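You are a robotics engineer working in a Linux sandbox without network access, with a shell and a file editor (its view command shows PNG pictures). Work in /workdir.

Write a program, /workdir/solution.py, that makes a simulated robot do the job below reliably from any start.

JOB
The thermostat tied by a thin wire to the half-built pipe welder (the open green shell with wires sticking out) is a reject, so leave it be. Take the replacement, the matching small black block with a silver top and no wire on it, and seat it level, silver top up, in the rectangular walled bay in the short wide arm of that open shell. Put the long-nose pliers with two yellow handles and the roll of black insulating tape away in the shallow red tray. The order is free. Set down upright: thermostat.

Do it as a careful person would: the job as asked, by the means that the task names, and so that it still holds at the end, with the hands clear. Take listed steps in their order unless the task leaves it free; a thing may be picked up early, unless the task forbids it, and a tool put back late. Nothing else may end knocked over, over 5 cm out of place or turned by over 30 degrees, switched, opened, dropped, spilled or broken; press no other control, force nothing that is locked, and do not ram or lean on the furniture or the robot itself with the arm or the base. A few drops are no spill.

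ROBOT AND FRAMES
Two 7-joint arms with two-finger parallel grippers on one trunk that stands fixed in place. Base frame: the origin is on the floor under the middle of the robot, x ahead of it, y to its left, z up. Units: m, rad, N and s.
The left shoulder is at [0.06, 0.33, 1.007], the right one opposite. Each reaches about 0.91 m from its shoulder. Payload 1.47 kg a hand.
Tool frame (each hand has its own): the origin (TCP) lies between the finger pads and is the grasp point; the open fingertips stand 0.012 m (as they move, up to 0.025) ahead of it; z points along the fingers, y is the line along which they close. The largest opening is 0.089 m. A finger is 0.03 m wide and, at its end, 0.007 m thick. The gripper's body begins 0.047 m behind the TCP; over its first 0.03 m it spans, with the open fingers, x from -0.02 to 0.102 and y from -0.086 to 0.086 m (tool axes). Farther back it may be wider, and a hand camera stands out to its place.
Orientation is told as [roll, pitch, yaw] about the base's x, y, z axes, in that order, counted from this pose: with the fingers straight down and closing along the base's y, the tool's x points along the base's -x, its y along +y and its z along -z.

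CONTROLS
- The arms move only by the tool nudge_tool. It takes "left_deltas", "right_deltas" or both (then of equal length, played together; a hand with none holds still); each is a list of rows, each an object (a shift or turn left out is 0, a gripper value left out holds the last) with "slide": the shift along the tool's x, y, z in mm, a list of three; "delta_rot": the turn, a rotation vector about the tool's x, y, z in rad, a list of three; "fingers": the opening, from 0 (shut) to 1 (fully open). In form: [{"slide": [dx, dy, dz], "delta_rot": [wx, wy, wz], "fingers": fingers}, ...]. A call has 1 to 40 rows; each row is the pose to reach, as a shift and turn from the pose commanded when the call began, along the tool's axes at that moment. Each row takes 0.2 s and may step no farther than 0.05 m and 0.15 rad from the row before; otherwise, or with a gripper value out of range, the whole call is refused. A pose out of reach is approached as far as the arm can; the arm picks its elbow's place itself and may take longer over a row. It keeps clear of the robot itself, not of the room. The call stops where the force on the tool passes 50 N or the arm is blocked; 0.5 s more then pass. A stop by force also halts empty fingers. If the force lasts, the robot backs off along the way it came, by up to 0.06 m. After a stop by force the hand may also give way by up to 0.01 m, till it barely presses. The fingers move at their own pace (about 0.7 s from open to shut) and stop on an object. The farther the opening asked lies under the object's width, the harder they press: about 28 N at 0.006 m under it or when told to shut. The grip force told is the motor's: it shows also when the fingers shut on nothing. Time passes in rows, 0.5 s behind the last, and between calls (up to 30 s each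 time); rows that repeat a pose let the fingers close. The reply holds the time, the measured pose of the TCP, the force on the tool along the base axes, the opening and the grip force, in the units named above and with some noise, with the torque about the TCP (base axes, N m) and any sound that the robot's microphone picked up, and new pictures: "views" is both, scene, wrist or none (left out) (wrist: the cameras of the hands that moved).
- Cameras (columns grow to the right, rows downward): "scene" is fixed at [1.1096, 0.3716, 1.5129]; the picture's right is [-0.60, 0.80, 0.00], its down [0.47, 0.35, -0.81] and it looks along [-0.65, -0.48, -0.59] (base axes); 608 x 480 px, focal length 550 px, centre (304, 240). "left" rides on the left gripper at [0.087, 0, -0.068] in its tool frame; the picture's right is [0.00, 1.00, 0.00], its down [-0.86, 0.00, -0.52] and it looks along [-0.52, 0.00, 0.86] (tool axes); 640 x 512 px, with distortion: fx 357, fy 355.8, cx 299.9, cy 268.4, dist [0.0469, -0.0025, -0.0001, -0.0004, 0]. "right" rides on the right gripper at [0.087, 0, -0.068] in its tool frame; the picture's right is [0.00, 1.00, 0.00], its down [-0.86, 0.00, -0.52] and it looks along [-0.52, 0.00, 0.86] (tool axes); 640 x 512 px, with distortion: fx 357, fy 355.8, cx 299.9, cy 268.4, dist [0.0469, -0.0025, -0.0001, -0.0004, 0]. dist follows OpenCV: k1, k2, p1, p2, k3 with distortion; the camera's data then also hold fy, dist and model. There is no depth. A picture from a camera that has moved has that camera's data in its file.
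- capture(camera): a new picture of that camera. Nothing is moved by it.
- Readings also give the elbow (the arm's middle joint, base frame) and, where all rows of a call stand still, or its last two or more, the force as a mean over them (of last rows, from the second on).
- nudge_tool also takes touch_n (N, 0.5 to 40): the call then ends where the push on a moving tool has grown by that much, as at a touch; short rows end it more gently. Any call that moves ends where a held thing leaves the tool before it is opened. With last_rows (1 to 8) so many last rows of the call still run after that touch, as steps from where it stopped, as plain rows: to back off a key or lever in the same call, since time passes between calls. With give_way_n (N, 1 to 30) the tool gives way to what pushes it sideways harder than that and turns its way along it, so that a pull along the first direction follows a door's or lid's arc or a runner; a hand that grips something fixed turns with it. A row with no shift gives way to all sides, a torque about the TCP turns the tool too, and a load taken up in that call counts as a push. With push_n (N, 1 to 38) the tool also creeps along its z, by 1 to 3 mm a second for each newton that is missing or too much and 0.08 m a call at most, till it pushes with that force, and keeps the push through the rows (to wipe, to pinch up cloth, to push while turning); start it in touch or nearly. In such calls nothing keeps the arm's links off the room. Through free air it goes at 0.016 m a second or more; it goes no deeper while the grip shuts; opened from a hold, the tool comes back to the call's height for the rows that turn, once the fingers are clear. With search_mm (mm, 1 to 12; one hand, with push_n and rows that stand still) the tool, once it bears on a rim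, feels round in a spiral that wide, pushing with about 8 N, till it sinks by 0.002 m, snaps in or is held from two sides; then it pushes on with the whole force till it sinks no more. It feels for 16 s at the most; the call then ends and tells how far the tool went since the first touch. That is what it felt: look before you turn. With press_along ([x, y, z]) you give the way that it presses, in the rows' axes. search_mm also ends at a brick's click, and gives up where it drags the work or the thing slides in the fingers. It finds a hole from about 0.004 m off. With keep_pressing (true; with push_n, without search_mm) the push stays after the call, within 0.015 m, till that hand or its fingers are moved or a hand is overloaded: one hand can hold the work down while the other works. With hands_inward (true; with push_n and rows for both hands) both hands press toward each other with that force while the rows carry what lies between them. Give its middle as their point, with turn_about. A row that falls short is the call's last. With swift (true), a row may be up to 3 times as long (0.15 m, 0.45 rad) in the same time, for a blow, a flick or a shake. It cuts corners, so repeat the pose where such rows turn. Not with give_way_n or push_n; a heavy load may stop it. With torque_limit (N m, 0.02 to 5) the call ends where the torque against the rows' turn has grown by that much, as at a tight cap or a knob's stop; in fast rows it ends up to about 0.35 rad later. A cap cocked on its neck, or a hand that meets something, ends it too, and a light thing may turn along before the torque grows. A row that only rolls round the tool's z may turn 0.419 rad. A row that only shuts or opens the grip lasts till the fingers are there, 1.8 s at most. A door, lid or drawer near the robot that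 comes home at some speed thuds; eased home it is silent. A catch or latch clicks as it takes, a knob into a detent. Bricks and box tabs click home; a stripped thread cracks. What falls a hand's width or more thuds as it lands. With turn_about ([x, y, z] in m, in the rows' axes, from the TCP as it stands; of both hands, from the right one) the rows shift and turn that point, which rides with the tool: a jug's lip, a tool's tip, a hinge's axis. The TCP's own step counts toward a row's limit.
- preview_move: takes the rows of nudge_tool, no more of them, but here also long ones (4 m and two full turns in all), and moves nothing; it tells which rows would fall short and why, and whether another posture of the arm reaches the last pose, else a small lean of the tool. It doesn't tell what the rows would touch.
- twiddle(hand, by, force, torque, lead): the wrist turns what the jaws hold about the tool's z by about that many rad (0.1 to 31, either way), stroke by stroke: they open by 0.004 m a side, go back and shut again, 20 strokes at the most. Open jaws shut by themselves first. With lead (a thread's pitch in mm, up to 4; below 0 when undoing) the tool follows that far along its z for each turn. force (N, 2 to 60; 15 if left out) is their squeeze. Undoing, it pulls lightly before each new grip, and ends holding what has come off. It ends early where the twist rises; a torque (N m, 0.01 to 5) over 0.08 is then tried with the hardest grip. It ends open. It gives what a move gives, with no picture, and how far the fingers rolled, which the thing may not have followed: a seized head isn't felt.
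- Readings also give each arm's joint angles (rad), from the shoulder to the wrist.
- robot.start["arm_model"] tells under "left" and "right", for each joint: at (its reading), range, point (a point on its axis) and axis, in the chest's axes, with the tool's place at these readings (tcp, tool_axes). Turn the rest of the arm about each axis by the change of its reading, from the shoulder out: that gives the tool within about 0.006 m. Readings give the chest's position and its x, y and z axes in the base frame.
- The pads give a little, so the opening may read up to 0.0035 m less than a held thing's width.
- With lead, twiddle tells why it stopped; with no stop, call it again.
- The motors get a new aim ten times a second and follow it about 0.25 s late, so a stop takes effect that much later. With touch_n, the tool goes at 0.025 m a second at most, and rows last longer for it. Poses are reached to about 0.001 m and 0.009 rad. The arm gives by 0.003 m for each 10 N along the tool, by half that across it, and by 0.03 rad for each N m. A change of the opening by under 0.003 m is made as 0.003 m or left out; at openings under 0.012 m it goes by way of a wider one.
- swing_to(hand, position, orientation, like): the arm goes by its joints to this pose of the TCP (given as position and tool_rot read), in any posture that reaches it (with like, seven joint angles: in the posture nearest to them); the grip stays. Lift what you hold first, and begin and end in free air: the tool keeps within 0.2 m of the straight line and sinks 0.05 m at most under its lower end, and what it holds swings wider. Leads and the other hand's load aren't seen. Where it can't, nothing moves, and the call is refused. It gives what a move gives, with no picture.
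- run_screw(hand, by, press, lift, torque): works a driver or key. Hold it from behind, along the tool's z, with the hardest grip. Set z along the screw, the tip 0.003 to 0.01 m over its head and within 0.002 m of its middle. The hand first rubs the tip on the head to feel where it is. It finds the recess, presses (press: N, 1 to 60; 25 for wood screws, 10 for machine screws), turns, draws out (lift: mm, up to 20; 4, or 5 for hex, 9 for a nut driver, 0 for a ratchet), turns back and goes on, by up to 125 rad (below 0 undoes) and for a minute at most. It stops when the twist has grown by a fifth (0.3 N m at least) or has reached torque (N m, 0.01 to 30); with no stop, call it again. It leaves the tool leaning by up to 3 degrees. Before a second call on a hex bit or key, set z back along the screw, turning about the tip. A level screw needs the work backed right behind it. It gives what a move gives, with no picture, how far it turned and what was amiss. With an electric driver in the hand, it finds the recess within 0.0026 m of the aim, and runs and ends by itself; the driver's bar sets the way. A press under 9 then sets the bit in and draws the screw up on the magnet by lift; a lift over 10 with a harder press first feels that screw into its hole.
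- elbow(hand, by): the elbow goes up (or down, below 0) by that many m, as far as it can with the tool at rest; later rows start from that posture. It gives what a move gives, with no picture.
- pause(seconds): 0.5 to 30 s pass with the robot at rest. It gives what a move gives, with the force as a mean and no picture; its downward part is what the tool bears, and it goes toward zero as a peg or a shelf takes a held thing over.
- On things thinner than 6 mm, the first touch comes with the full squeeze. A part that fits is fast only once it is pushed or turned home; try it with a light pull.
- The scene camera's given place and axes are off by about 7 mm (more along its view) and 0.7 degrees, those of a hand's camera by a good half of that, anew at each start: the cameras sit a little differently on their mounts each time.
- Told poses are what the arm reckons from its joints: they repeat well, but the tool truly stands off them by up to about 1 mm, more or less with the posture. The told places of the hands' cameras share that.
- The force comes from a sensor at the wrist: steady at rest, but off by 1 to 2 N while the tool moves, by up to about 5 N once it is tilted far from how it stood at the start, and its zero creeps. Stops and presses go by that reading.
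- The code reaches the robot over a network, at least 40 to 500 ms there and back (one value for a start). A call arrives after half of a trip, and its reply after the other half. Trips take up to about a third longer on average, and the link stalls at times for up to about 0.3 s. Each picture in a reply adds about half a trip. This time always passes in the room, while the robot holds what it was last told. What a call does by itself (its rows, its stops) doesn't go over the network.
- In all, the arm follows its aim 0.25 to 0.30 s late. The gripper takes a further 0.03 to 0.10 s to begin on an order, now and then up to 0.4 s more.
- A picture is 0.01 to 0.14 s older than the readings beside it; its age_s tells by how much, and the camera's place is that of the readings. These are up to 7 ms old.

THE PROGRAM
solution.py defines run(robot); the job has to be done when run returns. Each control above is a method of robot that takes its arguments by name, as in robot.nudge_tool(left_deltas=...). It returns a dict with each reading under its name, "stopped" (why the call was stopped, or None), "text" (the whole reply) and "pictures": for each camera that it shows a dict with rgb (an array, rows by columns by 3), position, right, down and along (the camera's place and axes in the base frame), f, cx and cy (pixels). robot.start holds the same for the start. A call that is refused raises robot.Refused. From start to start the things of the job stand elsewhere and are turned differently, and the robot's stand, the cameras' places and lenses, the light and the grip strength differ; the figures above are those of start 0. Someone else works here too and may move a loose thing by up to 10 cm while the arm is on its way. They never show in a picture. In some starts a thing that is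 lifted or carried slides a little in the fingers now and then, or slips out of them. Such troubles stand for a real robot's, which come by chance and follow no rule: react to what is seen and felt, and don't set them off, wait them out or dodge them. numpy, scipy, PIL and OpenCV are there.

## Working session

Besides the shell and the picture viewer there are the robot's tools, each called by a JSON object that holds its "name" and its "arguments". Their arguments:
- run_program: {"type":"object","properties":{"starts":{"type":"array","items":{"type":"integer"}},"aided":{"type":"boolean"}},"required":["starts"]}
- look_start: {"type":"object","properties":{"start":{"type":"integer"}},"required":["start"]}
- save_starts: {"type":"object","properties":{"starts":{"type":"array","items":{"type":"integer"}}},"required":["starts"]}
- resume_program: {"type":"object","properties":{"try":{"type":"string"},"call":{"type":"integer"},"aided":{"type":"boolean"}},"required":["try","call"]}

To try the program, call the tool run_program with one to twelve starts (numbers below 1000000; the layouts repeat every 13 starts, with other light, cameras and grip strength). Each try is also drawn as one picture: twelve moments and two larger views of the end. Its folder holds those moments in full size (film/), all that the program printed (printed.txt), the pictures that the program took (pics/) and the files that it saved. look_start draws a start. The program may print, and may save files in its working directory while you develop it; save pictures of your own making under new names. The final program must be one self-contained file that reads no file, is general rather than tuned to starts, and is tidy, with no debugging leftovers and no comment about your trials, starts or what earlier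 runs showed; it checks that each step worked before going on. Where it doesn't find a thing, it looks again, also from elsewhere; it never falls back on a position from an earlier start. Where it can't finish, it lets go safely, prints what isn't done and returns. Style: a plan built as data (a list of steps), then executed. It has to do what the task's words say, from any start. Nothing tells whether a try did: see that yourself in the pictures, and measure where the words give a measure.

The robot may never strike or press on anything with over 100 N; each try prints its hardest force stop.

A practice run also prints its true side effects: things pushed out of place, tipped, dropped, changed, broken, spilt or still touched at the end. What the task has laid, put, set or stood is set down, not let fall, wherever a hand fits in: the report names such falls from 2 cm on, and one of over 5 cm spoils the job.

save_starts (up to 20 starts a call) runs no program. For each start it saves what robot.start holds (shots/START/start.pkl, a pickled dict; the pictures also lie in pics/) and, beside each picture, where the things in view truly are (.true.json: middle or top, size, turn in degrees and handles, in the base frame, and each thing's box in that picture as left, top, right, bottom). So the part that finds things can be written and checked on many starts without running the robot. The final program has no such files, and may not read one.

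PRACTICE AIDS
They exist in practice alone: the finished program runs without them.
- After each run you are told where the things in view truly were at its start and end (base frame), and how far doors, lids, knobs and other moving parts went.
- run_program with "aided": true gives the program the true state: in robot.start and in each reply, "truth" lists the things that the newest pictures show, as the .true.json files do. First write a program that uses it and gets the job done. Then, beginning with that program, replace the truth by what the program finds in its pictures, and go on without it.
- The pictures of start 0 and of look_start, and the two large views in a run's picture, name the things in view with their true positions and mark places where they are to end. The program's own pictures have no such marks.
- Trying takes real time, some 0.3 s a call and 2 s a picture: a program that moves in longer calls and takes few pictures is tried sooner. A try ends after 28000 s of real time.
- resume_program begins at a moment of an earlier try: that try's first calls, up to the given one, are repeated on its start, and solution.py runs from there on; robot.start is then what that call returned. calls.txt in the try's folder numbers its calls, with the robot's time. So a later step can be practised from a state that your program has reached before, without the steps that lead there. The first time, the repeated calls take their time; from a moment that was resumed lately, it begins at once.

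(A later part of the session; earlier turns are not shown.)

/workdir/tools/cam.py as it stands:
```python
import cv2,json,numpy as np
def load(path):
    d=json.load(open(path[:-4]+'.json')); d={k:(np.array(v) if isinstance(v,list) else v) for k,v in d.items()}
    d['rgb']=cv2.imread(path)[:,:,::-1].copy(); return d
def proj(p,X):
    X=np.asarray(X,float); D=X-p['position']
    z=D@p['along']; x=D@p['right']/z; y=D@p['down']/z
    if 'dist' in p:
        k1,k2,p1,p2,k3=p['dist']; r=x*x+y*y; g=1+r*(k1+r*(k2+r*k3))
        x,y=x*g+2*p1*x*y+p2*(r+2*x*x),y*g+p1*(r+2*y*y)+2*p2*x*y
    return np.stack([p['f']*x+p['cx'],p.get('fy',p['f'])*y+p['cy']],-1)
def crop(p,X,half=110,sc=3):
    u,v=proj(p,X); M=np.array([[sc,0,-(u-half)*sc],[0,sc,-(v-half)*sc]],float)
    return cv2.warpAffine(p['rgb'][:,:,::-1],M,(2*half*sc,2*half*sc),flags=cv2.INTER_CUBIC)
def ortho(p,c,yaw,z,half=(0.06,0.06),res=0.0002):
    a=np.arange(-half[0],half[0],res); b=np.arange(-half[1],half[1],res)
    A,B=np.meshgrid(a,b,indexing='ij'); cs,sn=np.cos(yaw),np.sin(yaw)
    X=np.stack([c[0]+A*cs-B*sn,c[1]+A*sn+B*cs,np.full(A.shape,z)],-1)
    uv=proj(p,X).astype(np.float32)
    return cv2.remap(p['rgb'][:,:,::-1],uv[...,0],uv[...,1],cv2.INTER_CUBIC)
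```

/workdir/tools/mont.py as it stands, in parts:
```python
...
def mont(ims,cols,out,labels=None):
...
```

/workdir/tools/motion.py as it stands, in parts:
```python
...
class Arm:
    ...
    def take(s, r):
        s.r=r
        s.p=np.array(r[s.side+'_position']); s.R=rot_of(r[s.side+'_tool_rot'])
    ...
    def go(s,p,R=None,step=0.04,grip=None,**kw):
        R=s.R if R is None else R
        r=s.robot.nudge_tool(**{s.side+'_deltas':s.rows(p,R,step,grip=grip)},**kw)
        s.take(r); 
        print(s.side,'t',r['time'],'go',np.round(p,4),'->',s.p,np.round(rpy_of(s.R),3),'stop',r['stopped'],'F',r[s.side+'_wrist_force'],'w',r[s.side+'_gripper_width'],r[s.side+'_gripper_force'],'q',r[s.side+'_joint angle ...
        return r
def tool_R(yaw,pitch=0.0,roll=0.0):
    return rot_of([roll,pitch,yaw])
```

View /workdir/view/a.png

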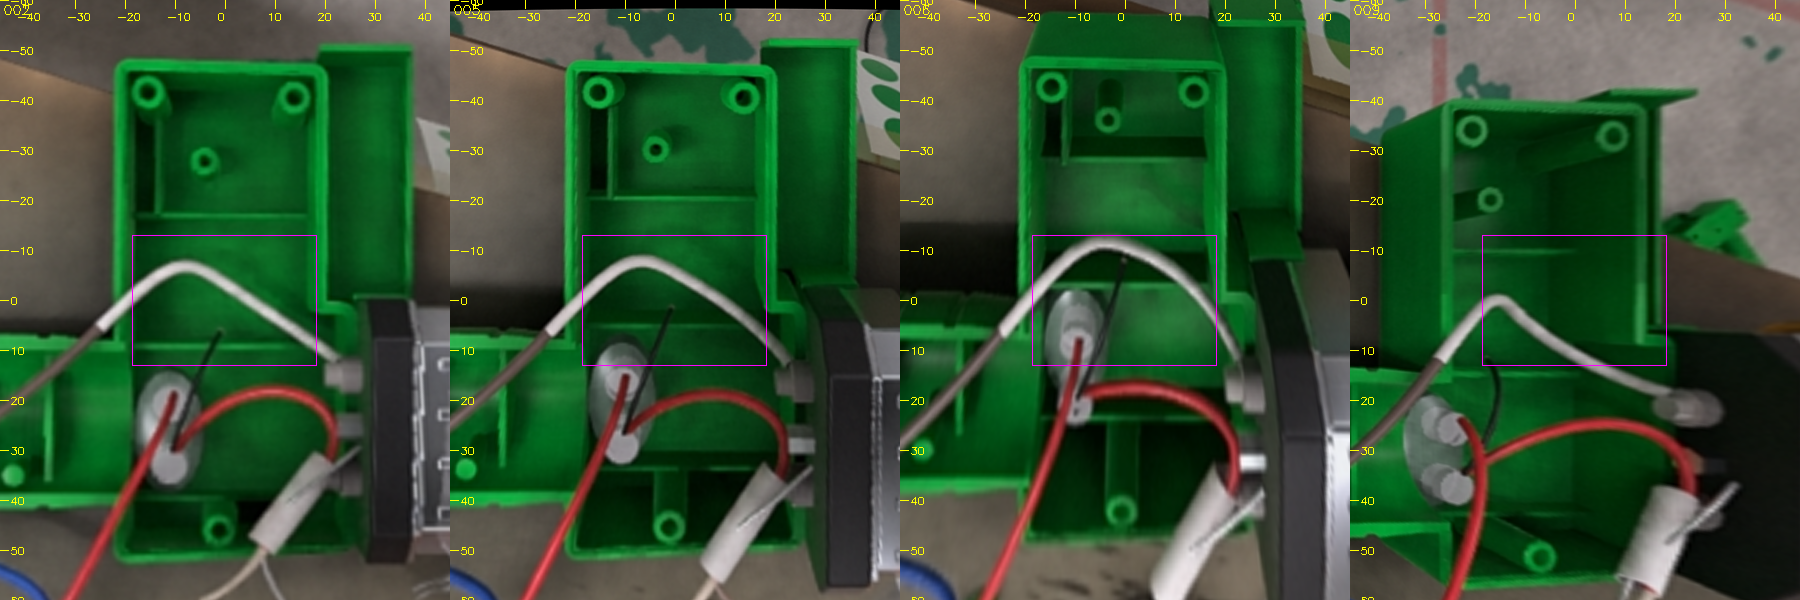

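View /workdir/runs/002_start0/pics/002_left.png

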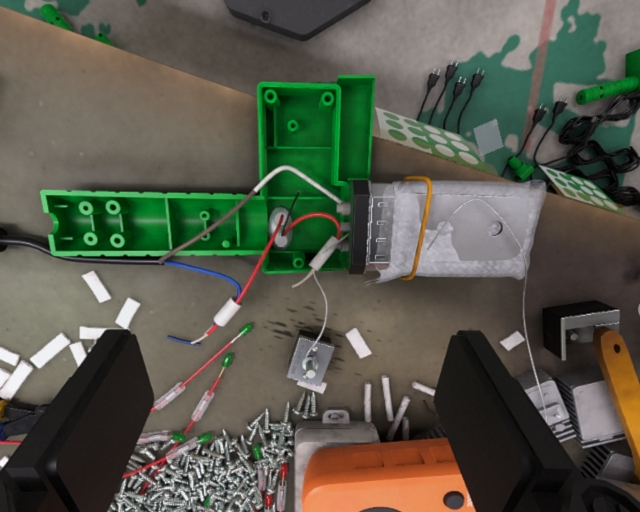

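```bash
cd /workdir; cat > tools/calib.py <<'E'
import cv2,numpy as np,itertools
from scipy.spatial.transform import Rotation as Rot
from scipy.optimize import least_squares
def axes(p): 
    A=np.array([p['right'],p['down'],p['along']],float).T
    U,_,V=np.linalg.svd(A); return U@V
def norm_pts(p,uv):
    K=np.array([[p['f'],0,p['cx']],[0,p.get('fy',p['f']),p['cy']],[0,0,1]])
    return cv2.undistortPoints(np.asarray(uv,float).reshape(-1,1,2),K,np.asarray(p.get('dist',np.zeros(5)),float)).reshape(-1,2)
def corrected(p,d):
    A=axes(p); q=dict(p); q['position']=p['position']+A@d[:3]; B=A@Rot.from_rotvec(d[3:6]).as_matrix()
    q['right'],q['down'],q['along']=B.T; return q
def feats(p):
    g=cv2.cvtColor(p['rgb'],cv2.COLOR_RGB2GRAY)
    k,d=cv2.SIFT_create(2500,contrastThreshold=0.02,enable_precise_upscale=True).detectAndCompute(g,None)
    uv=np.array([x.pt for x in k]); n=norm_pts(p,uv)
    return np.c_[n,np.ones(len(n))],d
def epi(pa,pb,a,b):
    ra=a@axes(pa).T; rb=b@axes(pb).T; t=pb['position']-pa['position']
    na=np.cross(t,rb); nb=np.cross(t,ra)
    e=np.sum(ra*na,1)
    la=na@axes(pa); lb=nb@axes(pb)
    return 357*e/np.sqrt(la[:,0]**2+la[:,1]**2+lb[:,0]**2+lb[:,1]**2)
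def tri(ps,uvs):
    A=np.zeros((3,3));b=np.zeros(3)
    rs=[]
    for p,uv in zip(ps,uvs):
        r=axes(p)@np.r_[norm_pts(p,uv)[0],1]; r/=np.linalg.norm(r); M=np.eye(3)-np.outer(r,r); A+=M;b+=M@p['position']; rs.append(M)
    X=np.linalg.solve(A,b); return X,[np.linalg.norm(M@(X-p['position'])) for M,p in zip(rs,ps)]
def calibrate(P,verbose=False):
    F=[feats(p) for p in P]; pairs=[]
    for i,j in itertools.combinations(range(len(P)),2):
        if np.linalg.norm(P[i]['position']-P[j]['position'])<0.02: continue
        m=[x for x,y in cv2.BFMatcher().knnMatch(F[i][1],F[j][1],k=2) if x.distance<0.75*y.distance]
        if not m: continue
        a=F[i][0][[x.queryIdx for x in m]]; b=F[j][0][[x.trainIdx for x in m]]
        ok=(np.abs(epi(P[i],P[j],a,b))<12)&(np.linalg.norm(a-b,axis=1)>0.01)
        if ok.sum()>=12: pairs.append((i,j,a[ok],b[ok]))
    def res(d):
        Q=[corrected(p,d) for p in P]
        return np.concatenate([epi(Q[i],Q[j],a,b) for i,j,a,b in pairs]+[d/np.r_[[.004]*3,[.007]*3]])
    d=np.zeros(6)
    for fs in (3,0.7):
        s=least_squares(res,d,loss='cauchy',f_scale=fs,x_scale=0.003); d=s.x
    if verbose:
        Q=[corrected(p,d) for p in P]
        print([(i,j,len(a),round(float(np.median(np.abs(epi(Q[i],Q[j],a,b)))),2)) for i,j,a,b in pairs])
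    return d
E
python3 - <<'E'
import sys,time; sys.path.insert(0,'tools')
from cam import *; from calib import *
ids=['002','003','005','006','007','009','010','012','018','020','021','022','024']
P=[load(f'runs/002_start0/pics/{i}_left.png') for i in ids]
t=time.time()
np.set_printoptions(precision=2,suppress=True)
d=calibrate(P,True); print(d*1000,time.time()-t); np.save('view/d0.npy',d)
for sub in ([0,2,4],[0,3,4,5],[0,7,8,12],[2,4,7],[0,2,3,12]):
    print(sub,calibrate([P[i] for i in sub],True)*1000)
E
```

```text
[(0, 1, 264, 0.24), (0, 2, 66, 0.47), (0, 3, 19, 0.66), (0, 4, 59, 0.26), (0, 6, 88, 0.52), (0, 7, 41, 0.96), (0, 9, 15, 3.45), (1, 2, 89, 0.32), (1, 3, 13, 0.49), (1, 4, 63, 0.35), (1, 6, 56, 0.25), (1, 7, 50, 0.55), (1, 9, 15, 1.22), (2, 3, 54, 0.53), (2, 4, 28, 0.75), (2, 7, 32, 0.25), (2, 9, 17, 3.15), (2, 12, 14, 0.35), (3, 5, 12, 1.45), (3, 6, 42, 0.38), (3, 10, 15, 0.86), (4, 5, 140, 0.21), (4, 6, 20, 0.97), (4, 7, 18, 3.06), (6, 7, 30, 0.42), (6, 9, 18, 3.76), (6, 12, 29, 0.79), (7, 8, 61, 0.21), (7, 9, 62, 0.22), (7, 11, 28, 0.37), (8, 12, 84, 0.44), (9, 12, 84, 0.43), (10, 11, 16, 0.46), (10, 12, 15, 0.27)]
[ 1.6   3.35  1.92 -6.45  0.6  -3.15] 8.304959297180176
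[(0, 1, 66, 0.35), (0, 2, 59, 0.25), (1, 2, 28, 0.82)]
[0, 2, 4] [ 1.85  2.28  4.08 -6.75  0.28 -2.62]
[(0, 1, 19, 0.79), (0, 2, 59, 0.26), (1, 3, 12, 1.46), (2, 3, 140, 0.18)]
[0, 3, 4, 5] [ 2.3   1.66  4.51 -8.17 -1.25 -1.81]
[(0, 1, 41, 0.52), (1, 2, 61, 0.21), (2, 3, 84, 0.39)]
[0, 7, 8, 12] [ 2.71  4.78  1.52 -3.02 -1.1  -7.73]
[(0, 1, 28, 0.64), (0, 2, 32, 0.44), (1, 2, 18, 2.43)]
[2, 4, 7] [ 2.59  7.28  0.21 -6.88 -5.43 -1.9 ]
[(0, 1, 66, 0.31), (0, 2, 19, 0.69), (1, 2, 54, 0.62), (1, 3, 14, 0.22)]
[0, 2, 3, 12] [ 1.61  2.72  3.31 -1.77 -0.11 -2.74]
```

```bash
cd /workdir; cat > tools/meas0.py <<'E'
import sys,time; sys.path.insert(0,'tools')
from cam import *; from calib import *
np.set_printoptions(precision=1,suppress=True)
ids=['002','003','005','006','007','009','010','012']
P={i:load(f'runs/002_start0/pics/{i}_left.png') for i in ids+['018','020','021','022']}
d=calibrate([P[i] for i in ids]); print(d*1000); np.save('view/d0.npy',d)
Q={i:corrected(p,d) for i,p in P.items()}
y=np.radians(17); Rb=np.array([[np.cos(y),-np.sin(y),0],[np.sin(y),np.cos(y),0],[0,0,1]])
def T(name,obs,c=[0.532,0.179,0.812],half=100,sc=3,Rb=Rb):
    uvs=[proj(P[i],c)-half+np.array(uv)/sc for i,uv in obs.items()]
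    X,e=tri([Q[i] for i in obs],uvs); print(name.ljust(12),(X-[c[0],c[1],0.8])@Rb*1000,np.array(e)*1000)
T('boss mid',{'003':(266,64),'005':(263,64),'006':(265,119),'007':(460,249),'009':(455,252),'012':(122,251)})
T('boss L',{'006':(156,63),'007':(575,181),'009':(567,229),'012':(15,328)})
T('boss R',{'006':(419,71),'007':(539,394),'009':(521,384),'012':(37,115)})
T('rib junc',{'003':(192,160),'005':(188,155),'006':(196,182),'007':(385,176),'012':(190,329)})
T('black end',{'003':(292,352),'005':(293,337),'006':(296,305),'007':(212,263),'009':(211,250),'012':(369,269)})
T('white/brown',{'003':(101,347),'005':(108,371),'006':(136,380),'007':(207,112),'009':(205,189),'012':(327,457)})
T('apex',{'003':(238,245),'005':(245,263),'007':(305,232),'009':(302,262),'012':(268,325)})
T('step',{'003':(452,314),'005':(440,333),'006':(434,346),'007':(247,431),'009':(250,420),'012':(375,146)})
T('term',{'003':(478,398),'005':(470,418),'006':(452,410),'007':(178,455),'009':(183,438),'012':(460,145)})
T('lamp1',{'003':(222,447),'005':(226,435),'006':(237,390),'007':(112,203),'009':(110,217),'012':(440,357)})
y=np.radians(-22); Rt=np.array([[np.cos(y),-np.sin(y),0],[np.sin(y),np.cos(y),0],[0,0,1]])
k=dict(c=[0.547,-0.009,0.815],half=65,sc=4,Rb=Rt)
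T('c1',{'020':(150,113),'021':(123,106),'022':(63,210)},**k)
T('c2',{'020':(333,102),'021':(391,108),'022':(220,68)},**k)
T('c3',{'020':(350,339),'021':(372,335),'022':(448,235)},**k)
T('c4',{'020':(176,348),'021':(146,335)},**k)
T('spindle',{'020':(238,240),'021':(256,347),'022':(254,338)},**k)
T('screw1',{'020':(244,146),'021':(257,151),'022':(172,173)},**k)
T('lip',{'021':(125,75),'022':(62,190)},**k)
T('tab',{'020':(205,100),'021':(186,20),'022':(93,93)},**k)
E
python3 tools/meas0.py
```

```text
[ 1.7  2.8  3.5 -6.6 -0.1 -2.4]
boss mid     [-23.8  -2.6  11.8] [0.2 0.3 0.2 0.1 0.3 0.1]
boss L       [-36.2 -13.6  20.4] [0.2 0.2 0.2 0.2]
boss R       [-35.3  15.5  20.4] [0.2 0.2 0.3 0.2]
rib junc     [-13.  -12.3  10.5] [0.1 0.4 0.3 0.4 0.6]
black end    [11.5  0.7  7.4] [0.2 0.2 0.2 0.4 0.1 0.4]
white/brown  [ 10.1 -22.5  24.4] [0.3 0.1 0.4 0.3 0.3 0.2]
apex         [-2.  -6.1 18. ] [0.1 0.9 0.4 0.1 0.6]
step         [ 6.1 20.6 22.2] [0.2 1.2 0.4 0.2 0.7 0.8]
term         [16.4 23.8 24.3] [0.  0.1 0.5 0.6 0.3 0.3]
lamp1        [24.4 -8.9 12.7] [0.4 0.1 0.3 0.4 0.3 0.5]
c1           [-13.7  -9.6  17.1] [0.3 0.1 0.2]
c2           [-13.6  12.8  17.2] [0.3 0.  0.3]
c3           [15.  12.5 17.1] [0.2 0.3 0.2]
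c4           [ 15.  -10.   17.1] [0. 0.]
spindle      [ 0.6  1.4 30.8] [0.1 0.1 0.1]
screw1       [-9.4  1.4 17.6] [0.1 0.1 0.1]
lip          [-14.   -9.6  14.2] [0.3 0.3]
tab          [-14.8  -4.4   7.3] [0.2 0.4 0.4]
```

```bash
cd /workdir; cat > solution.py <<'E'
import sys; sys.path.insert(0,'/workdir/tools')
import numpy as np
exec(open('/workdir/tools/motion.py').read())
def run(robot):
    T={t['name']:t for t in robot.start['truth']}
    L=Arm(robot,'left'); Rr=Arm(robot,'right')
    bay=np.array(T['thermostat bay of the half-built welder']['top'])
    th=np.array(T['spare thermostat']['centre'])
    def show(r):
        for t in r['truth']:
            if t['name'] in ('spare thermostat','cord brown core','black lamp link','half-built pipe welder'): print('   ',{k:v for k,v in t.items() if k not in('box','size')})
    def grip(A,g,n=1,**k):
        A.take(robot.nudge_tool(**{A.side+'_deltas':[{'fingers':g}]*n},**k)); print('grip',g,A.r[A.side+'_gripper_width'],A.r[A.side+'_gripper_force'],A.p); return A.r
    Rr.go([0.55,-0.30,0.9],tool_R(-1.57))
    for g in (1,0.8,0.6,0.4,0.26,0.0):
        grip(Rr,g,views='wrist')
        Rr.go([0.55,-0.30,0.835])
        Rr.go([0.55,-0.30,0.80],step=0.002,touch_n=3)
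        Rr.go([0.55,-0.30,0.85])
    Rr.go([0.4,-0.40,1.05])
    y=np.radians(158)
    L.go([th[0],th[1],0.92],tool_R(y),grip=0.5,views='wrist')
    L.go([th[0],th[1],0.8345],tool_R(y),views='wrist')
    grip(L,0.15,views='wrist')
    show(L.go([th[0],th[1],0.92],views='wrist'))
    y=np.radians(107)
    show(L.go([bay[0],bay[1],0.92],tool_R(y),views='wrist'))
    show(L.go([bay[0],bay[1],0.868],tool_R(y),views='wrist'))
    for z in (0.855,0.848,0.842,0.835):
        show(L.go([bay[0],bay[1],z],tool_R(y),views='both',step=0.002,touch_n=6))
    grip(L,0.33,views='wrist')
    show(L.go([bay[0],bay[1],0.90],tool_R(y),views='wrist',step=0.01))
    show(L.go([bay[0]+0.03,bay[1],0.90],tool_R(0.3),views='wrist',grip=1))
E
```

```text
(no output)
```

{"name": "run_program", "arguments": {"starts": [0], "aided": true}}

```text
start 0: the program ran to its end; ended at 79 s after 39 calls; force stops 0; side effects: none; picture: runs/003_start0/film.png
truly, at the start (base frame, m): spare thermostat middle [0.547, -0.009, 0.815], turned 158.0 degrees; thermostat bay of the half-built welder top [0.532, 0.179, 0.802], turned -73.0 degrees; long-nose pliers middle [0.569, -0.096, 0.805], turned -162.0 degrees; thermostat tray middle [0.74, -0.25, 0.822], turned -75.0 degrees; insulating tape middle [0.558, -0.48, 0.809], turned -174.0 degrees; cord brown core middle [0.561, 0.157, 0.822]; black lamp link middle [0.555, 0.181, 0.813]; short red lamp lead middle [0.564, 0.197, 0.826]; short lead sleeve middle [0.569, 0.205, 0.829], turned -23.0 degrees; half-built pipe welder middle [0.539, 0.172, 0.82], turned -73.0 degrees; long red lamp lead middle [0.602, 0.166, 0.825]; cord blue core middle [0.609, 0.148, 0.822]; cord grommet middle [0.616, 0.056, 0.808], turned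 -76.0 degrees; rubber band middle [0.541, 0.245, 0.822]; long-nose pliers moving arm middle [0.549, -0.125, 0.805], turned to 0.0 degrees (shut 0.0, open -14.0); splice sleeve middle [0.618, 0.163, 0.826], turned -23.0 degrees
truly, at the end (base frame, m): spare thermostat middle [0.532, 0.18, 0.817], turned 108.0 degrees; thermostat bay of the half-built welder top [0.534, 0.18, 0.802], turned -72.0 degrees; long-nose pliers middle [0.569, -0.096, 0.805], turned -162.0 degrees; thermostat tray middle [0.74, -0.25, 0.822], turned -75.0 degrees; insulating tape middle [0.558, -0.48, 0.809], turned -174.0 degrees; short lead sleeve middle [0.57, 0.206, 0.829], turned -22.0 degrees; short red lamp lead middle [0.566, 0.198, 0.826]; cord brown core middle [0.567, 0.159, 0.819]; black lamp link middle [0.557, 0.181, 0.813]; long red lamp lead middle [0.605, 0.168, 0.824]; half-built pipe welder middle [0.541, 0.172, 0.82], turned -72.0 degrees; thermostat capillary middle [0.603, 0.214, 0.823]; splice sleeve middle [0.62, 0.165, 0.825], turned -19.0 degrees; cord blue core middle [0.612, 0.149, 0.821]; rubber band middle [0.542, 0.246, 0.822]; bubble wrap middle [0.538, 0.273, 0.82], its own corners [[0.542, 0.32, 0.817], [0.563, 0.246, 0.827], [0.581, 0.234, 0.826], [0.55, 0.316, 0.809]], 44% lying open
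truly, parts that move: long-nose pliers moving arm turns from 0 (shut) to -14 (open) degrees: 0 at the start, 0 to 0 on the way, 0 at the end; finished welder dial turns from 0 (shut) to 240 (open) degrees: 0 at the start, 0 to 0 on the way, 0 at the end
stop stopped in row 4 (left hand): the force on the tool changed by as much as was asked; the commanded pose now lies on the row's line, as far along as the tool got F [-1.1, 0.0, 0.7] w 0.0228 25.4 q [0.361, 0.26, -0.052, 2.108, 0.017, 0.777, -0.977]
    {'name': 'spare thermostat', 'centre': [0.532, 0.179, 0.818], 'yaw': 107.0, 'tilt': 0, 'foot_top_z': [0.802, 0.833]}
    {'name': 'black lamp link', 'centre': [0.555, 0.181, 0.813], 'corners': [[0.569, 0.18, 0.813], [0.545, 0.183, 0.806], [0.544, 0.182, 0.809], [0.569, 0.18, 0.813]], 'top_z': 0.815}
    {'name': 'half-built pipe welder', 'centre': [0.539, 0.171, 0.82], 'yaw': -73.0, 'tilt': 0, 'foot_top_z': [0.8, 0.84]}
    {'name': 'cord brown core', 'centre': [0.566, 0.159, 0.819], 'corners': [[0.609, 0.117, 0.813], [0.541, 0.206, 0.823], [0.541, 0.206, 0.823], [0.609, 0.117, 0.813]], 'top_z': 0.828}
grip 0.33 0.0288 0.1 [0.5315 0.1788 0.8391]
left t 75.0 go [0.532 0.179 0.9  ] -> [0.5322 0.1787 0.8993] [-0.002  0.     1.866] stop None F [-0.1, -0.1, -0.1] w 0.0293 0.0 q [0.358, 0.159, -0.049, 2.051, 0.007, 0.93, -0.972]
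    {'name': 'spare thermostat', 'centre': [0.532, 0.18, 0.817], 'yaw': 108.0, 'tilt': 0, 'foot_top_z': [0.802, 0.833]}
    {'name': 'black lamp link', 'centre': [0.557, 0.181, 0.813], 'corners': [[0.571, 0.181, 0.813], [0.546, 0.184, 0.806], [0.546, 0.183, 0.809], [0.571, 0.181, 0.813]], 'top_z': 0.816}
    {'name': 'cord brown core', 'centre': [0.567, 0.159, 0.819], 'corners': [[0.609, 0.118, 0.813], [0.542, 0.207, 0.823], [0.542, 0.207, 0.823], [0.609, 0.118, 0.813]], 'top_z': 0.828}
    {'name': 'half-built pipe welder', 'centre': [0.541, 0.172, 0.82], 'yaw': -72.0, 'tilt': 0, 'foot_top_z': [0.8, 0.84]}
left t 78.7 go [0.562 0.179 0.9  ] -> [0.5621 0.1796 0.8999] [ 0.    -0.002  0.304] stop None F [0.0, -0.2, 0.1] w 0.0883 0.1 q [0.195, 0.246, 0.103, 1.932, -0.03, 0.962, -2.525]
    {'name': 'spare thermostat', 'centre': [0.532, 0.18, 0.817], 'yaw': 108.0, 'tilt': 0, 'foot_top_z': [0.802, 0.833]}
    {'name': 'cord brown core', 'centre': [0.567, 0.159, 0.819], 'corners': [[0.609, 0.118, 0.813], [0.542, 0.207, 0.823], [0.542, 0.207, 0.823], [0.609, 0.118, 0.813]], 'top_z': 0.828}
    {'name': 'black lamp link', 'centre': [0.557, 0.181, 0.813], 'corners': [[0.571, 0.181, 0.813], [0.546, 0.184, 0.806], [0.546, 0.183, 0.809], [0.571, 0.181, 0.813]], 'top_z': 0.816}
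    {'name': 'half-built pipe welder', 'centre': [0.541, 0.172, 0.82], 'yaw': -72.0, 'tilt': 0, 'foot_top_z': [0.8, 0.84]}
```

```bash
cd /workdir; d=$(ls -d runs/* | tail -1); sed -e 's/ q \[.*//' $d/printed.txt | cut -c1-230; ls $d/pics/*.png | xargs -n1 basename | tr '\n' ' '
```

```text
right t 3.5 go [ 0.55 -0.3   0.9 ] -> [ 0.5509 -0.3008  0.9003] [-0.002  0.    -1.571] stop None F [-0.3, 0.1, 0.2] w 0.0888 0.0
grip 1 0.0888 0.1 [ 0.5504 -0.3006  0.9003]
right t 6.3 go [ 0.55  -0.3    0.835] -> [ 0.5498 -0.2999  0.8344] [-0.002  0.002 -1.567] stop None F [-0.2, 0.4, -0.1] w 0.0888 0.0
right t 10.1 go [ 0.55 -0.3   0.8 ] -> [ 0.5504 -0.2997  0.812 ] [-0.000e+00  1.000e-03 -1.569e+00] stop stopped in row 15 (right hand): the force on the tool changed by as much as was asked; the commanded pose now lies on the row
right t 11.2 go [ 0.55 -0.3   0.85] -> [ 0.5489 -0.2993  0.8496] [ 0.     0.002 -1.566] stop None F [-0.4, 0.4, 0.1] w 0.0888 0.1
grip 0.8 0.0708 0.0 [ 0.5494 -0.2999  0.8497]
right t 14.1 go [ 0.55  -0.3    0.835] -> [ 0.55   -0.3006  0.8355] [-0.002  0.002 -1.569] stop None F [-0.1, 0.0, 0.0] w 0.0708 0.1
right t 17.1 go [ 0.55 -0.3   0.8 ] -> [ 0.5502 -0.2998  0.8181] [ 0.     0.002 -1.567] stop stopped in row 10 (right hand): the force on the tool changed by as much as was asked; the commanded pose now lies on the row's line, as 
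right t 18.2 go [ 0.55 -0.3   0.85] -> [ 0.5504 -0.2998  0.8503] [ 0.     0.002 -1.567] stop None F [-0.3, 0.2, 0.1] w 0.0708 0.0
grip 0.6 0.0528 0.0 [ 0.5505 -0.3003  0.8499]
right t 20.9 go [ 0.55  -0.3    0.835] -> [ 0.5494 -0.3003  0.8353] [-0.002  0.002 -1.567] stop None F [-0.3, -0.1, -0.1] w 0.0528 0.1
right t 23.6 go [ 0.55 -0.3   0.8 ] -> [ 0.5496 -0.2998  0.8221] [ 0.     0.002 -1.567] stop stopped in row 9 (right hand): the force on the tool changed by as much as was asked; the commanded pose now lies on the row's line, as f
right t 24.7 go [ 0.55 -0.3   0.85] -> [ 0.5502 -0.2995  0.8498] [ 0.     0.002 -1.567] stop None F [-0.3, -0.1, 0.0] w 0.0528 0.2
grip 0.4 0.036 0.0 [ 0.5504 -0.2997  0.8496]
right t 27.4 go [ 0.55  -0.3    0.835] -> [ 0.55   -0.2998  0.835 ] [-0.002  0.002 -1.567] stop None F [-0.2, 0.3, 0.2] w 0.036 0.0
right t 29.9 go [ 0.55 -0.3   0.8 ] -> [ 0.5501 -0.3002  0.8243] [-0.002  0.002 -1.567] stop stopped in row 8 (right hand): the force on the tool changed by as much as was asked; the commanded pose now lies on the row's line, as f
right t 31.0 go [ 0.55 -0.3   0.85] -> [ 0.5503 -0.2997  0.85  ] [ 0.002  0.002 -1.567] stop None F [-0.1, 0.3, 0.4] w 0.036 0.0
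grip 0.26 0.0228 0.0 [ 0.5495 -0.3     0.8498]
right t 33.9 go [ 0.55  -0.3    0.835] -> [ 0.5501 -0.3     0.8349] [ 0.     0.002 -1.569] stop None F [-0.2, 0.1, -0.2] w 0.0228 0.0
right t 36.3 go [ 0.55 -0.3   0.8 ] -> [ 0.5501 -0.2997  0.8249] [ 0.     0.002 -1.567] stop stopped in row 8 (right hand): the force on the tool changed by as much as was asked; the commanded pose now lies on the row's line, as f
right t 37.4 go [ 0.55 -0.3   0.85] -> [ 0.5498 -0.3002  0.8491] [ 0.     0.002 -1.567] stop None F [-0.5, 0.0, -0.3] w 0.0228 0.1
grip 0.0 0.0 22.8 [ 0.5499 -0.3003  0.8493]
right t 40.5 go [ 0.55  -0.3    0.835] -> [ 0.55   -0.2995  0.8357] [-0.002  0.002 -1.567] stop None F [-0.4, 0.2, -0.2] w 0.0 22.5
right t 43.0 go [ 0.55 -0.3   0.8 ] -> [ 0.5502 -0.2996  0.8239] [ 0.     0.002 -1.567] stop stopped in row 8 (right hand): the force on the tool changed by as much as was asked; the commanded pose now lies on the row's line, as f
right t 44.1 go [ 0.55 -0.3   0.85] -> [ 0.5494 -0.2997  0.8496] [ 0.     0.002 -1.567] stop None F [-0.6, 0.1, -0.2] w 0.0 22.9
right t 46.5 go [ 0.4  -0.4   1.05] -> [ 0.4    -0.3997  1.0499] [ 0.004  0.003 -1.567] stop None F [-0.4, 0.2, -0.1] w 0.0 22.2
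left t 51.8 go [ 0.547 -0.009  0.92 ] -> [ 0.5462 -0.0095  0.9198] [ 2.000e-03 -2.000e-03  2.757e+00] stop None F [0.1, -0.3, -0.1] w 0.0448 0.1
left t 53.5 go [ 0.547  -0.009   0.8345] -> [ 0.5484 -0.0087  0.8352] [-1.000e-03  0.000e+00  2.756e+00] stop None F [0.4, -0.1, -0.4] w 0.0448 0.0
grip 0.15 0.0228 25.3 [ 0.548  -0.0082  0.835 ]
left t 57.2 go [ 0.547 -0.009  0.92 ] -> [ 0.5467 -0.0091  0.9197] [-0.005  0.     2.756] stop None F [0.2, -0.3, -0.3] w 0.0228 25.3
    {'name': 'spare thermostat', 'centre': [0.546, -0.008, 0.9], 'yaw': 158.0, 'tilt': 0, 'foot_top_z': [0.885, 0.915]}
    {'name': 'cord brown core', 'centre': [0.561, 0.157, 0.822], 'corners': [[0.605, 0.116, 0.813], [0.541, 0.207, 0.823], [0.532, 0.177, 0.816], [0.605, 0.116, 0.813]], 'top_z': 0.83}
left t 59.8 go [0.532 0.179 0.92 ] -> [0.5314 0.179  0.919 ] [0.002 0.004 1.871] stop None F [0.3, -0.4, -0.5] w 0.0228 25.8
    {'name': 'spare thermostat', 'centre': [0.531, 0.18, 0.898], 'yaw': 107.0, 'tilt': 0, 'foot_top_z': [0.882, 0.913]}
    {'name': 'cord brown core', 'centre': [0.561, 0.157, 0.822], 'corners': [[0.605, 0.116, 0.813], [0.541, 0.207, 0.823], [0.532, 0.177, 0.816], [0.605, 0.116, 0.813]], 'top_z': 0.83}
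    {'name': 'black lamp link', 'centre': [0.555, 0.181, 0.813], 'corners': [[0.569, 0.18, 0.813], [0.543, 0.182, 0.807], [0.543, 0.182, 0.807], [0.569, 0.18, 0.813]], 'top_z': 0.816}
    {'name': 'half-built pipe welder', 'centre': [0.539, 0.172, 0.82], 'yaw': -73.0, 'tilt': 0, 'foot_top_z': [0.8, 0.84]}
left t 61.3 go [0.532 0.179 0.868] -> [0.5331 0.1787 0.8685] [-0.     0.004  1.871] stop None F [0.2, 0.0, -0.2] w 0.0228 25.9
    {'name': 'spare thermostat', 'centre': [0.533, 0.18, 0.847], 'yaw': 107.0, 'tilt': 0, 'foot_top_z': [0.832, 0.863]}
    {'name': 'cord brown core', 'centre': [0.561, 0.157, 0.822], 'corners': [[0.605, 0.116, 0.813], [0.541, 0.207, 0.823], [0.532, 0.177, 0.816], [0.605, 0.116, 0.813]], 'top_z': 0.83}
    {'name': 'black lamp link', 'centre': [0.555, 0.181, 0.813], 'corners': [[0.569, 0.18, 0.813], [0.543, 0.182, 0.807], [0.543, 0.182, 0.807], [0.569, 0.18, 0.813]], 'top_z': 0.816}
    {'name': 'half-built pipe welder', 'centre': [0.539, 0.172, 0.82], 'yaw': -73.0, 'tilt': 0, 'foot_top_z': [0.8, 0.84]}
left t 63.9 go [0.532 0.179 0.855] -> [0.5311 0.1792 0.8547] [ 0.002 -0.003  1.864] stop None F [0.2, 0.0, 0.8] w 0.0228 25.0
    {'name': 'spare thermostat', 'centre': [0.531, 0.18, 0.834], 'yaw': 107.0, 'tilt': 0, 'foot_top_z': [0.818, 0.849]}
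    {'name': 'black lamp link', 'centre': [0.555, 0.181, 0.813], 'corners': [[0.569, 0.18, 0.813], [0.543, 0.182, 0.807], [0.543, 0.182, 0.807], [0.569, 0.18, 0.813]], 'top_z': 0.816}
    {'name': 'cord brown core', 'centre': [0.561, 0.157, 0.822], 'corners': [[0.605, 0.116, 0.813], [0.541, 0.207, 0.823], [0.533, 0.173, 0.814], [0.605, 0.116, 0.813]], 'top_z': 0.831}
    {'name': 'half-built pipe welder', 'centre': [0.539, 0.172, 0.82], 'yaw': -73.0, 'tilt': 0, 'foot_top_z': [0.8, 0.84]}
left t 66.1 go [0.532 0.179 0.848] -> [0.5325 0.1789 0.849 ] [-0.009 -0.002  1.864] stop None F [0.5, 1.4, 1.3] w 0.0228 25.3
    {'name': 'spare thermostat', 'centre': [0.533, 0.18, 0.828], 'yaw': 107.0, 'tilt': 0, 'foot_top_z': [0.812, 0.843]}
    {'name': 'black lamp link', 'centre': [0.555, 0.181, 0.813], 'corners': [[0.569, 0.18, 0.813], [0.543, 0.182, 0.807], [0.543, 0.182, 0.807], [0.569, 0.18, 0.813]], 'top_z': 0.816}
    {'name': 'cord brown core', 'centre': [0.562, 0.157, 0.821], 'corners': [[0.605, 0.116, 0.813], [0.541, 0.206, 0.823], [0.541, 0.206, 0.823], [0.605, 0.116, 0.813]], 'top_z': 0.83}
    {'name': 'half-built pipe welder', 'centre': [0.539, 0.172, 0.82], 'yaw': -73.0, 'tilt': 0, 'foot_top_z': [0.8, 0.84]}
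left t 68.3 go [0.532 0.179 0.842] -> [0.5314 0.1796 0.8419] [0.009 0.002 1.872] stop None F [-1.2, 0.6, 1.7] w 0.0228 26.1
    {'name': 'spare thermostat', 'centre': [0.531, 0.181, 0.821], 'yaw': 107.0, 'tilt': 1, 'foot_top_z': [0.805, 0.836]}
    {'name': 'black lamp link', 'centre': [0.555, 0.181, 0.813], 'corners': [[0.569, 0.18, 0.813], [0.544, 0.183, 0.806], [0.544, 0.182, 0.809], [0.569, 0.18, 0.813]], 'top_z': 0.816}
    {'name': 'cord brown core', 'centre': [0.561, 0.158, 0.822], 'corners': [[0.602, 0.116, 0.82], [0.541, 0.206, 0.823], [0.541, 0.206, 0.823], [0.602, 0.116, 0.82]], 'top_z': 0.833}
    {'name': 'half-built pipe welder', 'centre': [0.539, 0.171, 0.82], 'yaw': -73.0, 'tilt': 0, 'foot_top_z': [0.8, 0.84]}
left t 70.6 go [0.532 0.179 0.835] -> [0.5324 0.1782 0.8389] [ 0.002 -0.002  1.864] stop stopped in row 4 (left hand): the force on the tool changed by as much as was asked; the commanded pose now lies on the row's line, as far al
    {'name': 'spare thermostat', 'centre': [0.532, 0.179, 0.818], 'yaw': 107.0, 'tilt': 0, 'foot_top_z': [0.802, 0.833]}
    {'name': 'black lamp link', 'centre': [0.555, 0.181, 0.813], 'corners': [[0.569, 0.18, 0.813], [0.545, 0.183, 0.806], [0.544, 0.182, 0.809], [0.569, 0.18, 0.813]], 'top_z': 0.815}
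    {'name': 'half-built pipe welder', 'centre': [0.539, 0.171, 0.82], 'yaw': -73.0, 'tilt': 0, 'foot_top_z': [0.8, 0.84]}
    {'name': 'cord brown core', 'centre': [0.566, 0.159, 0.819], 'corners': [[0.609, 0.117, 0.813], [0.541, 0.206, 0.823], [0.541, 0.206, 0.823], [0.609, 0.117, 0.813]], 'top_z': 0.828}
grip 0.33 0.0288 0.1 [0.5315 0.1788 0.8391]
left t 75.0 go [0.532 0.179 0.9  ] -> [0.5322 0.1787 0.8993] [-0.002  0.     1.866] stop None F [-0.1, -0.1, -0.1] w 0.0293 0.0
    {'name': 'spare thermostat', 'centre': [0.532, 0.18, 0.817], 'yaw': 108.0, 'tilt': 0, 'foot_top_z': [0.802, 0.833]}
    {'name': 'black lamp link', 'centre': [0.557, 0.181, 0.813], 'corners': [[0.571, 0.181, 0.813], [0.546, 0.184, 0.806], [0.546, 0.183, 0.809], [0.571, 0.181, 0.813]], 'top_z': 0.816}
    {'name': 'cord brown core', 'centre': [0.567, 0.159, 0.819], 'corners': [[0.609, 0.118, 0.813], [0.542, 0.207, 0.823], [0.542, 0.207, 0.823], [0.609, 0.118, 0.813]], 'top_z': 0.828}
    {'name': 'half-built pipe welder', 'centre': [0.541, 0.172, 0.82], 'yaw': -72.0, 'tilt': 0, 'foot_top_z': [0.8, 0.84]}
left t 78.7 go [0.562 0.179 0.9  ] -> [0.5621 0.1796 0.8999] [ 0.    -0.002  0.304] stop None F [0.0, -0.2, 0.1] w 0.0883 0.1
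    {'name': 'spare thermostat', 'centre': [0.532, 0.18, 0.817], 'yaw': 108.0, 'tilt': 0, 'foot_top_z': [0.802, 0.833]}
    {'name': 'cord brown core', 'centre': [0.567, 0.159, 0.819], 'corners': [[0.609, 0.118, 0.813], [0.542, 0.207, 0.823], [0.542, 0.207, 0.823], [0.609, 0.118, 0.813]], 'top_z': 0.828}
    {'name': 'black lamp link', 'centre': [0.557, 0.181, 0.813], 'corners': [[0.571, 0.181, 0.813], [0.546, 0.184, 0.806], [0.546, 0.183, 0.809], [0.571, 0.181, 0.813]], 'top_z': 0.816}
    {'name': 'half-built pipe welder', 'centre': [0.541, 0.172, 0.82], 'yaw': -72.0, 'tilt': 0, 'foot_top_z': [0.8, 0.84]}
000_left.png 000_right.png 000_scene.png 002_right.png 007_right.png 013_right.png 018_right.png 023_right.png 028_right.png 034_left.png 036_left.png 037_left.png 038_left.png 040_left.png 041_left.png 042_left.png 042_scene.png 043_left.png 043_scene.png 044_left.png 044_scene.png 045_left.png 045_scene.png 046_left.png 047_left.png 048_left.png 
```

```bash
cd /workdir; d=runs/003_start0/pics; python3 - <<'E'
import sys; sys.path.insert(0,'tools')
from cam import *; from mont import mont
ids=['036','040','041','042','043','045','046','047','048']
ims=[]
for i in ids:
    p=load(f'runs/003_start0/pics/{i}_left.png')
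    if i in('047','048'): ims.append(crop(p,[0.532,0.179,0.815],130,2))
    else: ims.append(cv2.resize(p['rgb'][252:512,170:430,::-1],None,fx=2,fy=2,interpolation=cv2.INTER_CUBIC))
mont(ims,3,'view/a.png',ids)
E
```

```text
(no output)
```

View /workdir/view/a.png

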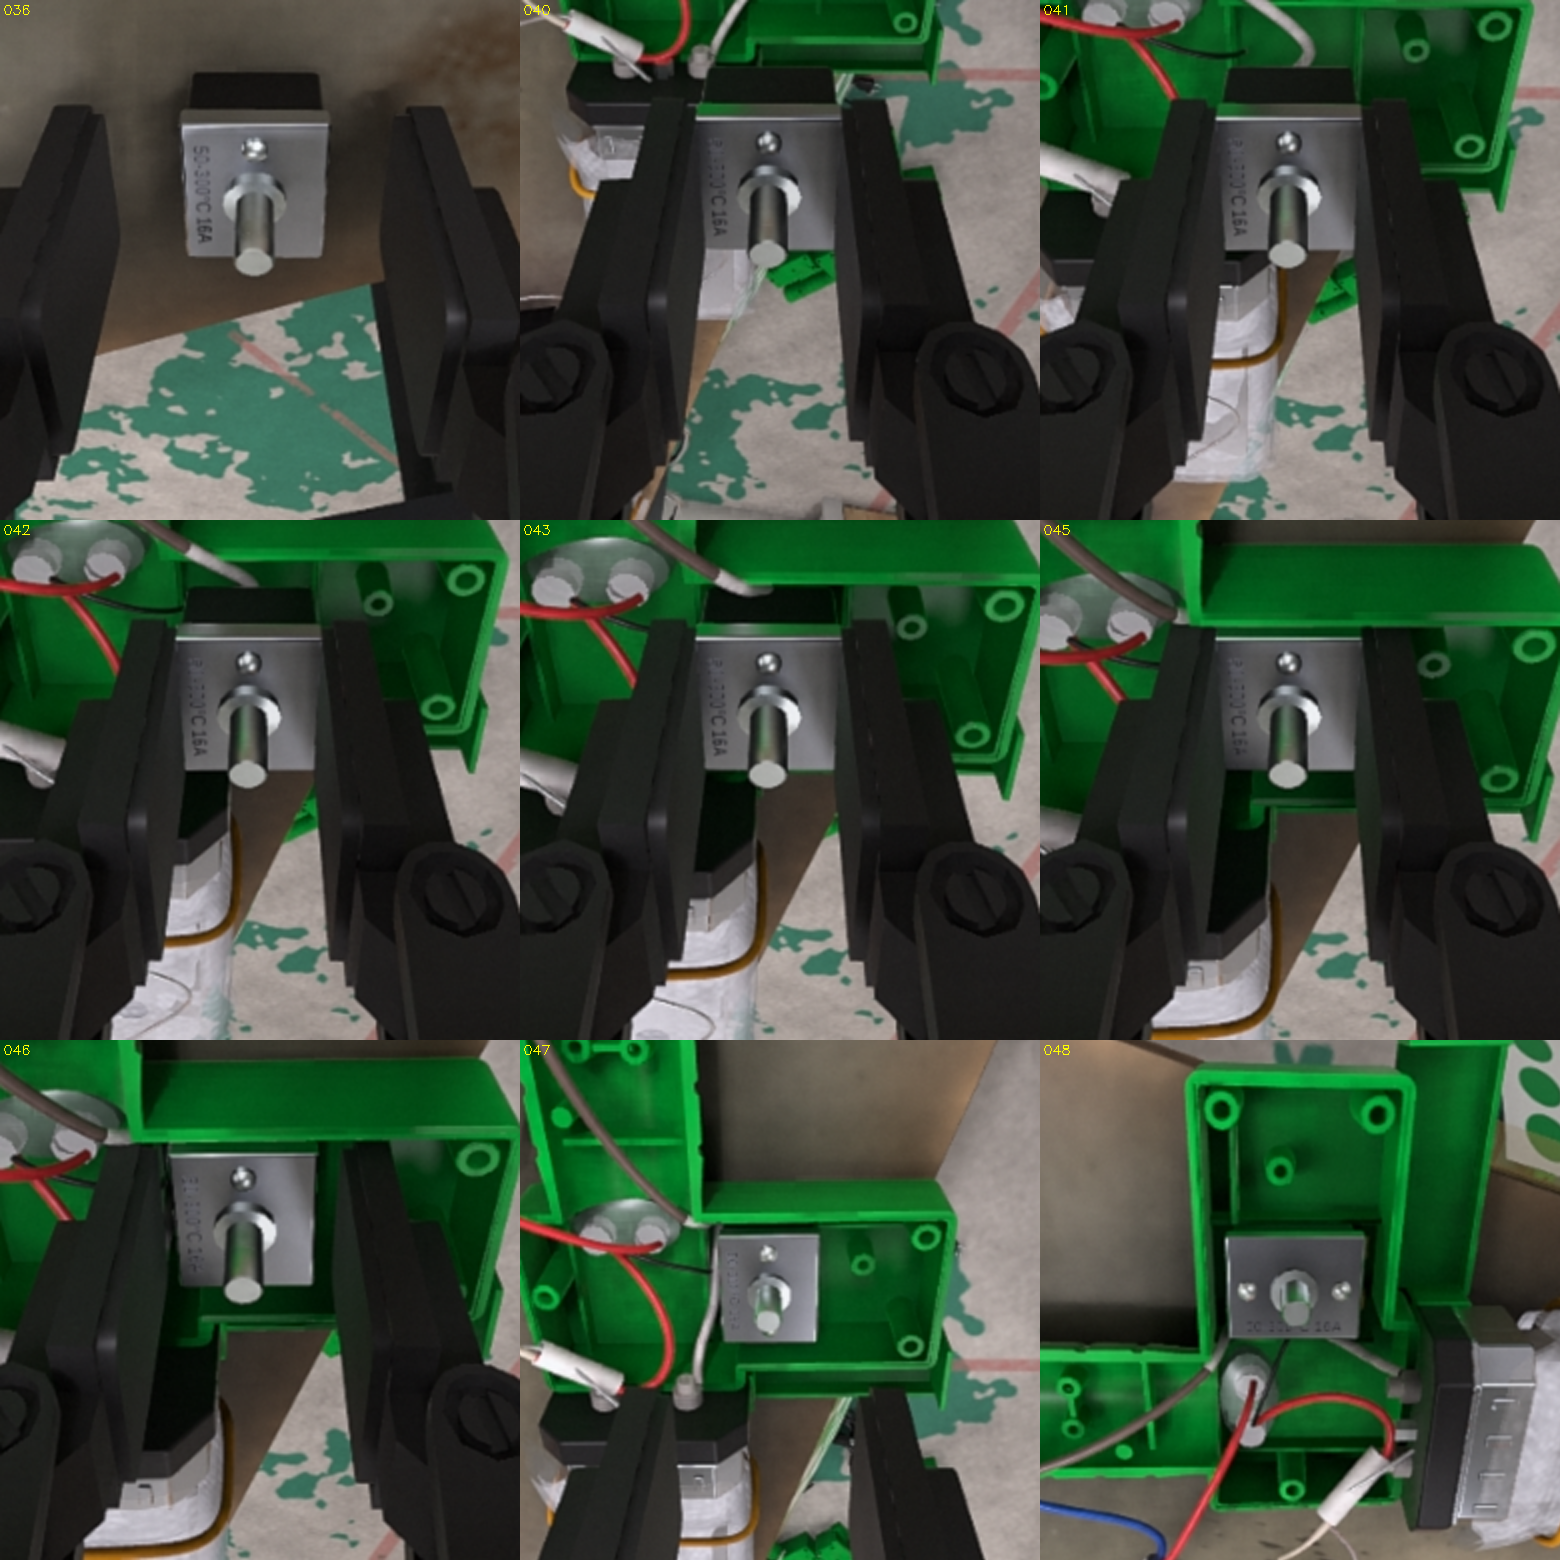

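```bash
cd /workdir; cat > tools/motion.py <<'E'
import numpy as np
from scipy.spatial.transform import Rotation as Rot
R0 = np.diag([-1.0, 1.0, -1.0])
SH={'left':np.array([0.06,0.33,1.007]),'right':np.array([0.06,-0.33,1.007])}
def rot_of(rpy): return Rot.from_euler('xyz', rpy).as_matrix() @ R0
def rpy_of(R): return Rot.from_matrix(R @ R0.T).as_euler('xyz')
def Rz(a): return Rot.from_rotvec([0,0,a]).as_matrix()
def tool_R(yaw,lean=0.0,toward=0.0):
    return Rot.from_rotvec(lean*np.array([np.sin(toward),-np.cos(toward),0])).as_matrix()@Rz(yaw)@R0
def split(R):
    z=R[:,2]; ax=np.cross([0,0,-1.],z); n=np.linalg.norm(ax)
    t=ax/n*np.arctan2(n,-z[2]) if n>1e-9 else np.zeros(3)
    Y=Rot.from_rotvec(-t).as_matrix()@R@R0.T
    return np.arctan2(Y[1,0],Y[0,0]),t
class Arm:
    def __init__(s, robot, side):
        s.robot, s.side = robot, side; s.take(robot.start); s.sg=1 if side=='left' else -1
    def take(s, r):
        s.r=r
        s.p=np.array(r[s.side+'_position']); s.R=rot_of(r[s.side+'_tool_rot']); s.q=np.array(r[s.side+'_joint angles'])
        s.w=r[s.side+'_gripper_width']; s.F=np.array(r[s.side+'_wrist_force'])
    def az(s,p): d=p-SH[s.side]; return np.arctan2(d[1],d[0])
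    def rows(s,p,R,step=0.04,turn=0.13,grip=None):
        p=np.array(p,float); y0,t0=split(s.R); y1,t1=split(R)
        ref=s.az(s.p)+s.sg*(s.q[6]+np.pi); y0+=2*np.pi*np.round((ref-y0)/2/np.pi)
        ref=s.az(p)+s.sg*np.pi; y1+=2*np.pi*np.round((ref-y1)/2/np.pi)
        n=int(min(38,max(1,np.ceil(np.linalg.norm(p-s.p)/step),np.ceil(np.hypot(y1-y0,np.linalg.norm(t1-t0))/turn))))
        rows=[]
        for k in range(1,n+1):
            f=k/n; Rk=Rot.from_rotvec(t0+(t1-t0)*f).as_matrix()@Rz(y0+(y1-y0)*f)@R0
            rows.append({'slide':(s.R.T@(p-s.p)*1000*f).tolist(),'delta_rot':Rot.from_matrix(s.R.T@Rk).as_rotvec().tolist()})
        if grip is not None: rows[0]['fingers']=grip
        return rows
    def go(s,p,R=None,step=0.04,grip=None,**kw):
        R=s.R if R is None else R
        rows=s.rows(p,R,step,grip=grip)
        if 'views' in kw: rows+=[rows[-1]]
        r=s.robot.nudge_tool(**{s.side+'_deltas':rows},**kw)
        s.take(r); 
        print(s.side[0],r['time'],np.round(p,4),'err',np.round((s.p-p)*1000,1),round(Rot.from_matrix(R.T@s.R).magnitude(),3),(r['stopped'] or '')[:60],'F',s.F,'w',s.w,'q',np.round(s.q,2))
        return r
    def grip(s,g,**k):
        s.take(s.robot.nudge_tool(**{s.side+'_deltas':[{'fingers':g}]},**k)); print('grip',g,s.w,s.r[s.side+'_gripper_force'],s.p,s.F); return s.r
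    def look(s,target,dist,R,ang=0.0,**k):
        a=np.radians(31.2)-ang
        p=np.array(target)-R@(np.array([0.087,0,-0.068])+dist*np.array([-np.sin(a),0,np.cos(a)]))
        return s.go(p,R,views='wrist',**k)
E
cat > solution.py <<'E'
import sys; sys.path.insert(0,'/workdir/tools')
import numpy as np
exec(open('/workdir/tools/motion.py').read())
def run(robot):
    T={t['name']:t for t in robot.start['truth']}
    L=Arm(robot,'left'); A=Arm(robot,'right')
    pl=np.array(T['long-nose pliers']['centre']); tr=np.array(T['thermostat tray']['centre']); tp=np.array(T['insulating tape']['centre'])
    L.go([0.45,0.35,1.1],tool_R(1.57))
    for yaw in (-1.0,-2.0,-3.14,-4.5):
        A.look(pl,0.2,tool_R(yaw,0.2,0.4),0.3)
    A.look(tr,0.25,tool_R(-3.0,0.55,0.1),0.1)
    A.look(tr,0.25,tool_R(-1.5,0.45,0.1),0.2)
    A.look(tr,0.25,tool_R(-0.4,0.2,0.1),0.2)
    A.look(tp,0.2,tool_R(-1.2,0.2,-0.2),0.2)
    A.look(tp,0.2,tool_R(-3.3,0.6,-0.2),0.2)
    A.go([0.6,-0.25,1.1],tool_R(-3.0,0.55,0.1),grip=0,views='wrist')
    # side views of the right gripper from the left camera
    A.go([0.5,-0.05,1.0],tool_R(-1.57-3.14*0),grip=1)
    L.go([0.5,0.12,0.99],tool_R(-1.57,0.9,-1.57),views='wrist')
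    for g in (0.7,0.26):
        A.grip(g); robot.capture(camera='left')
E
```

```text
(no output)
```

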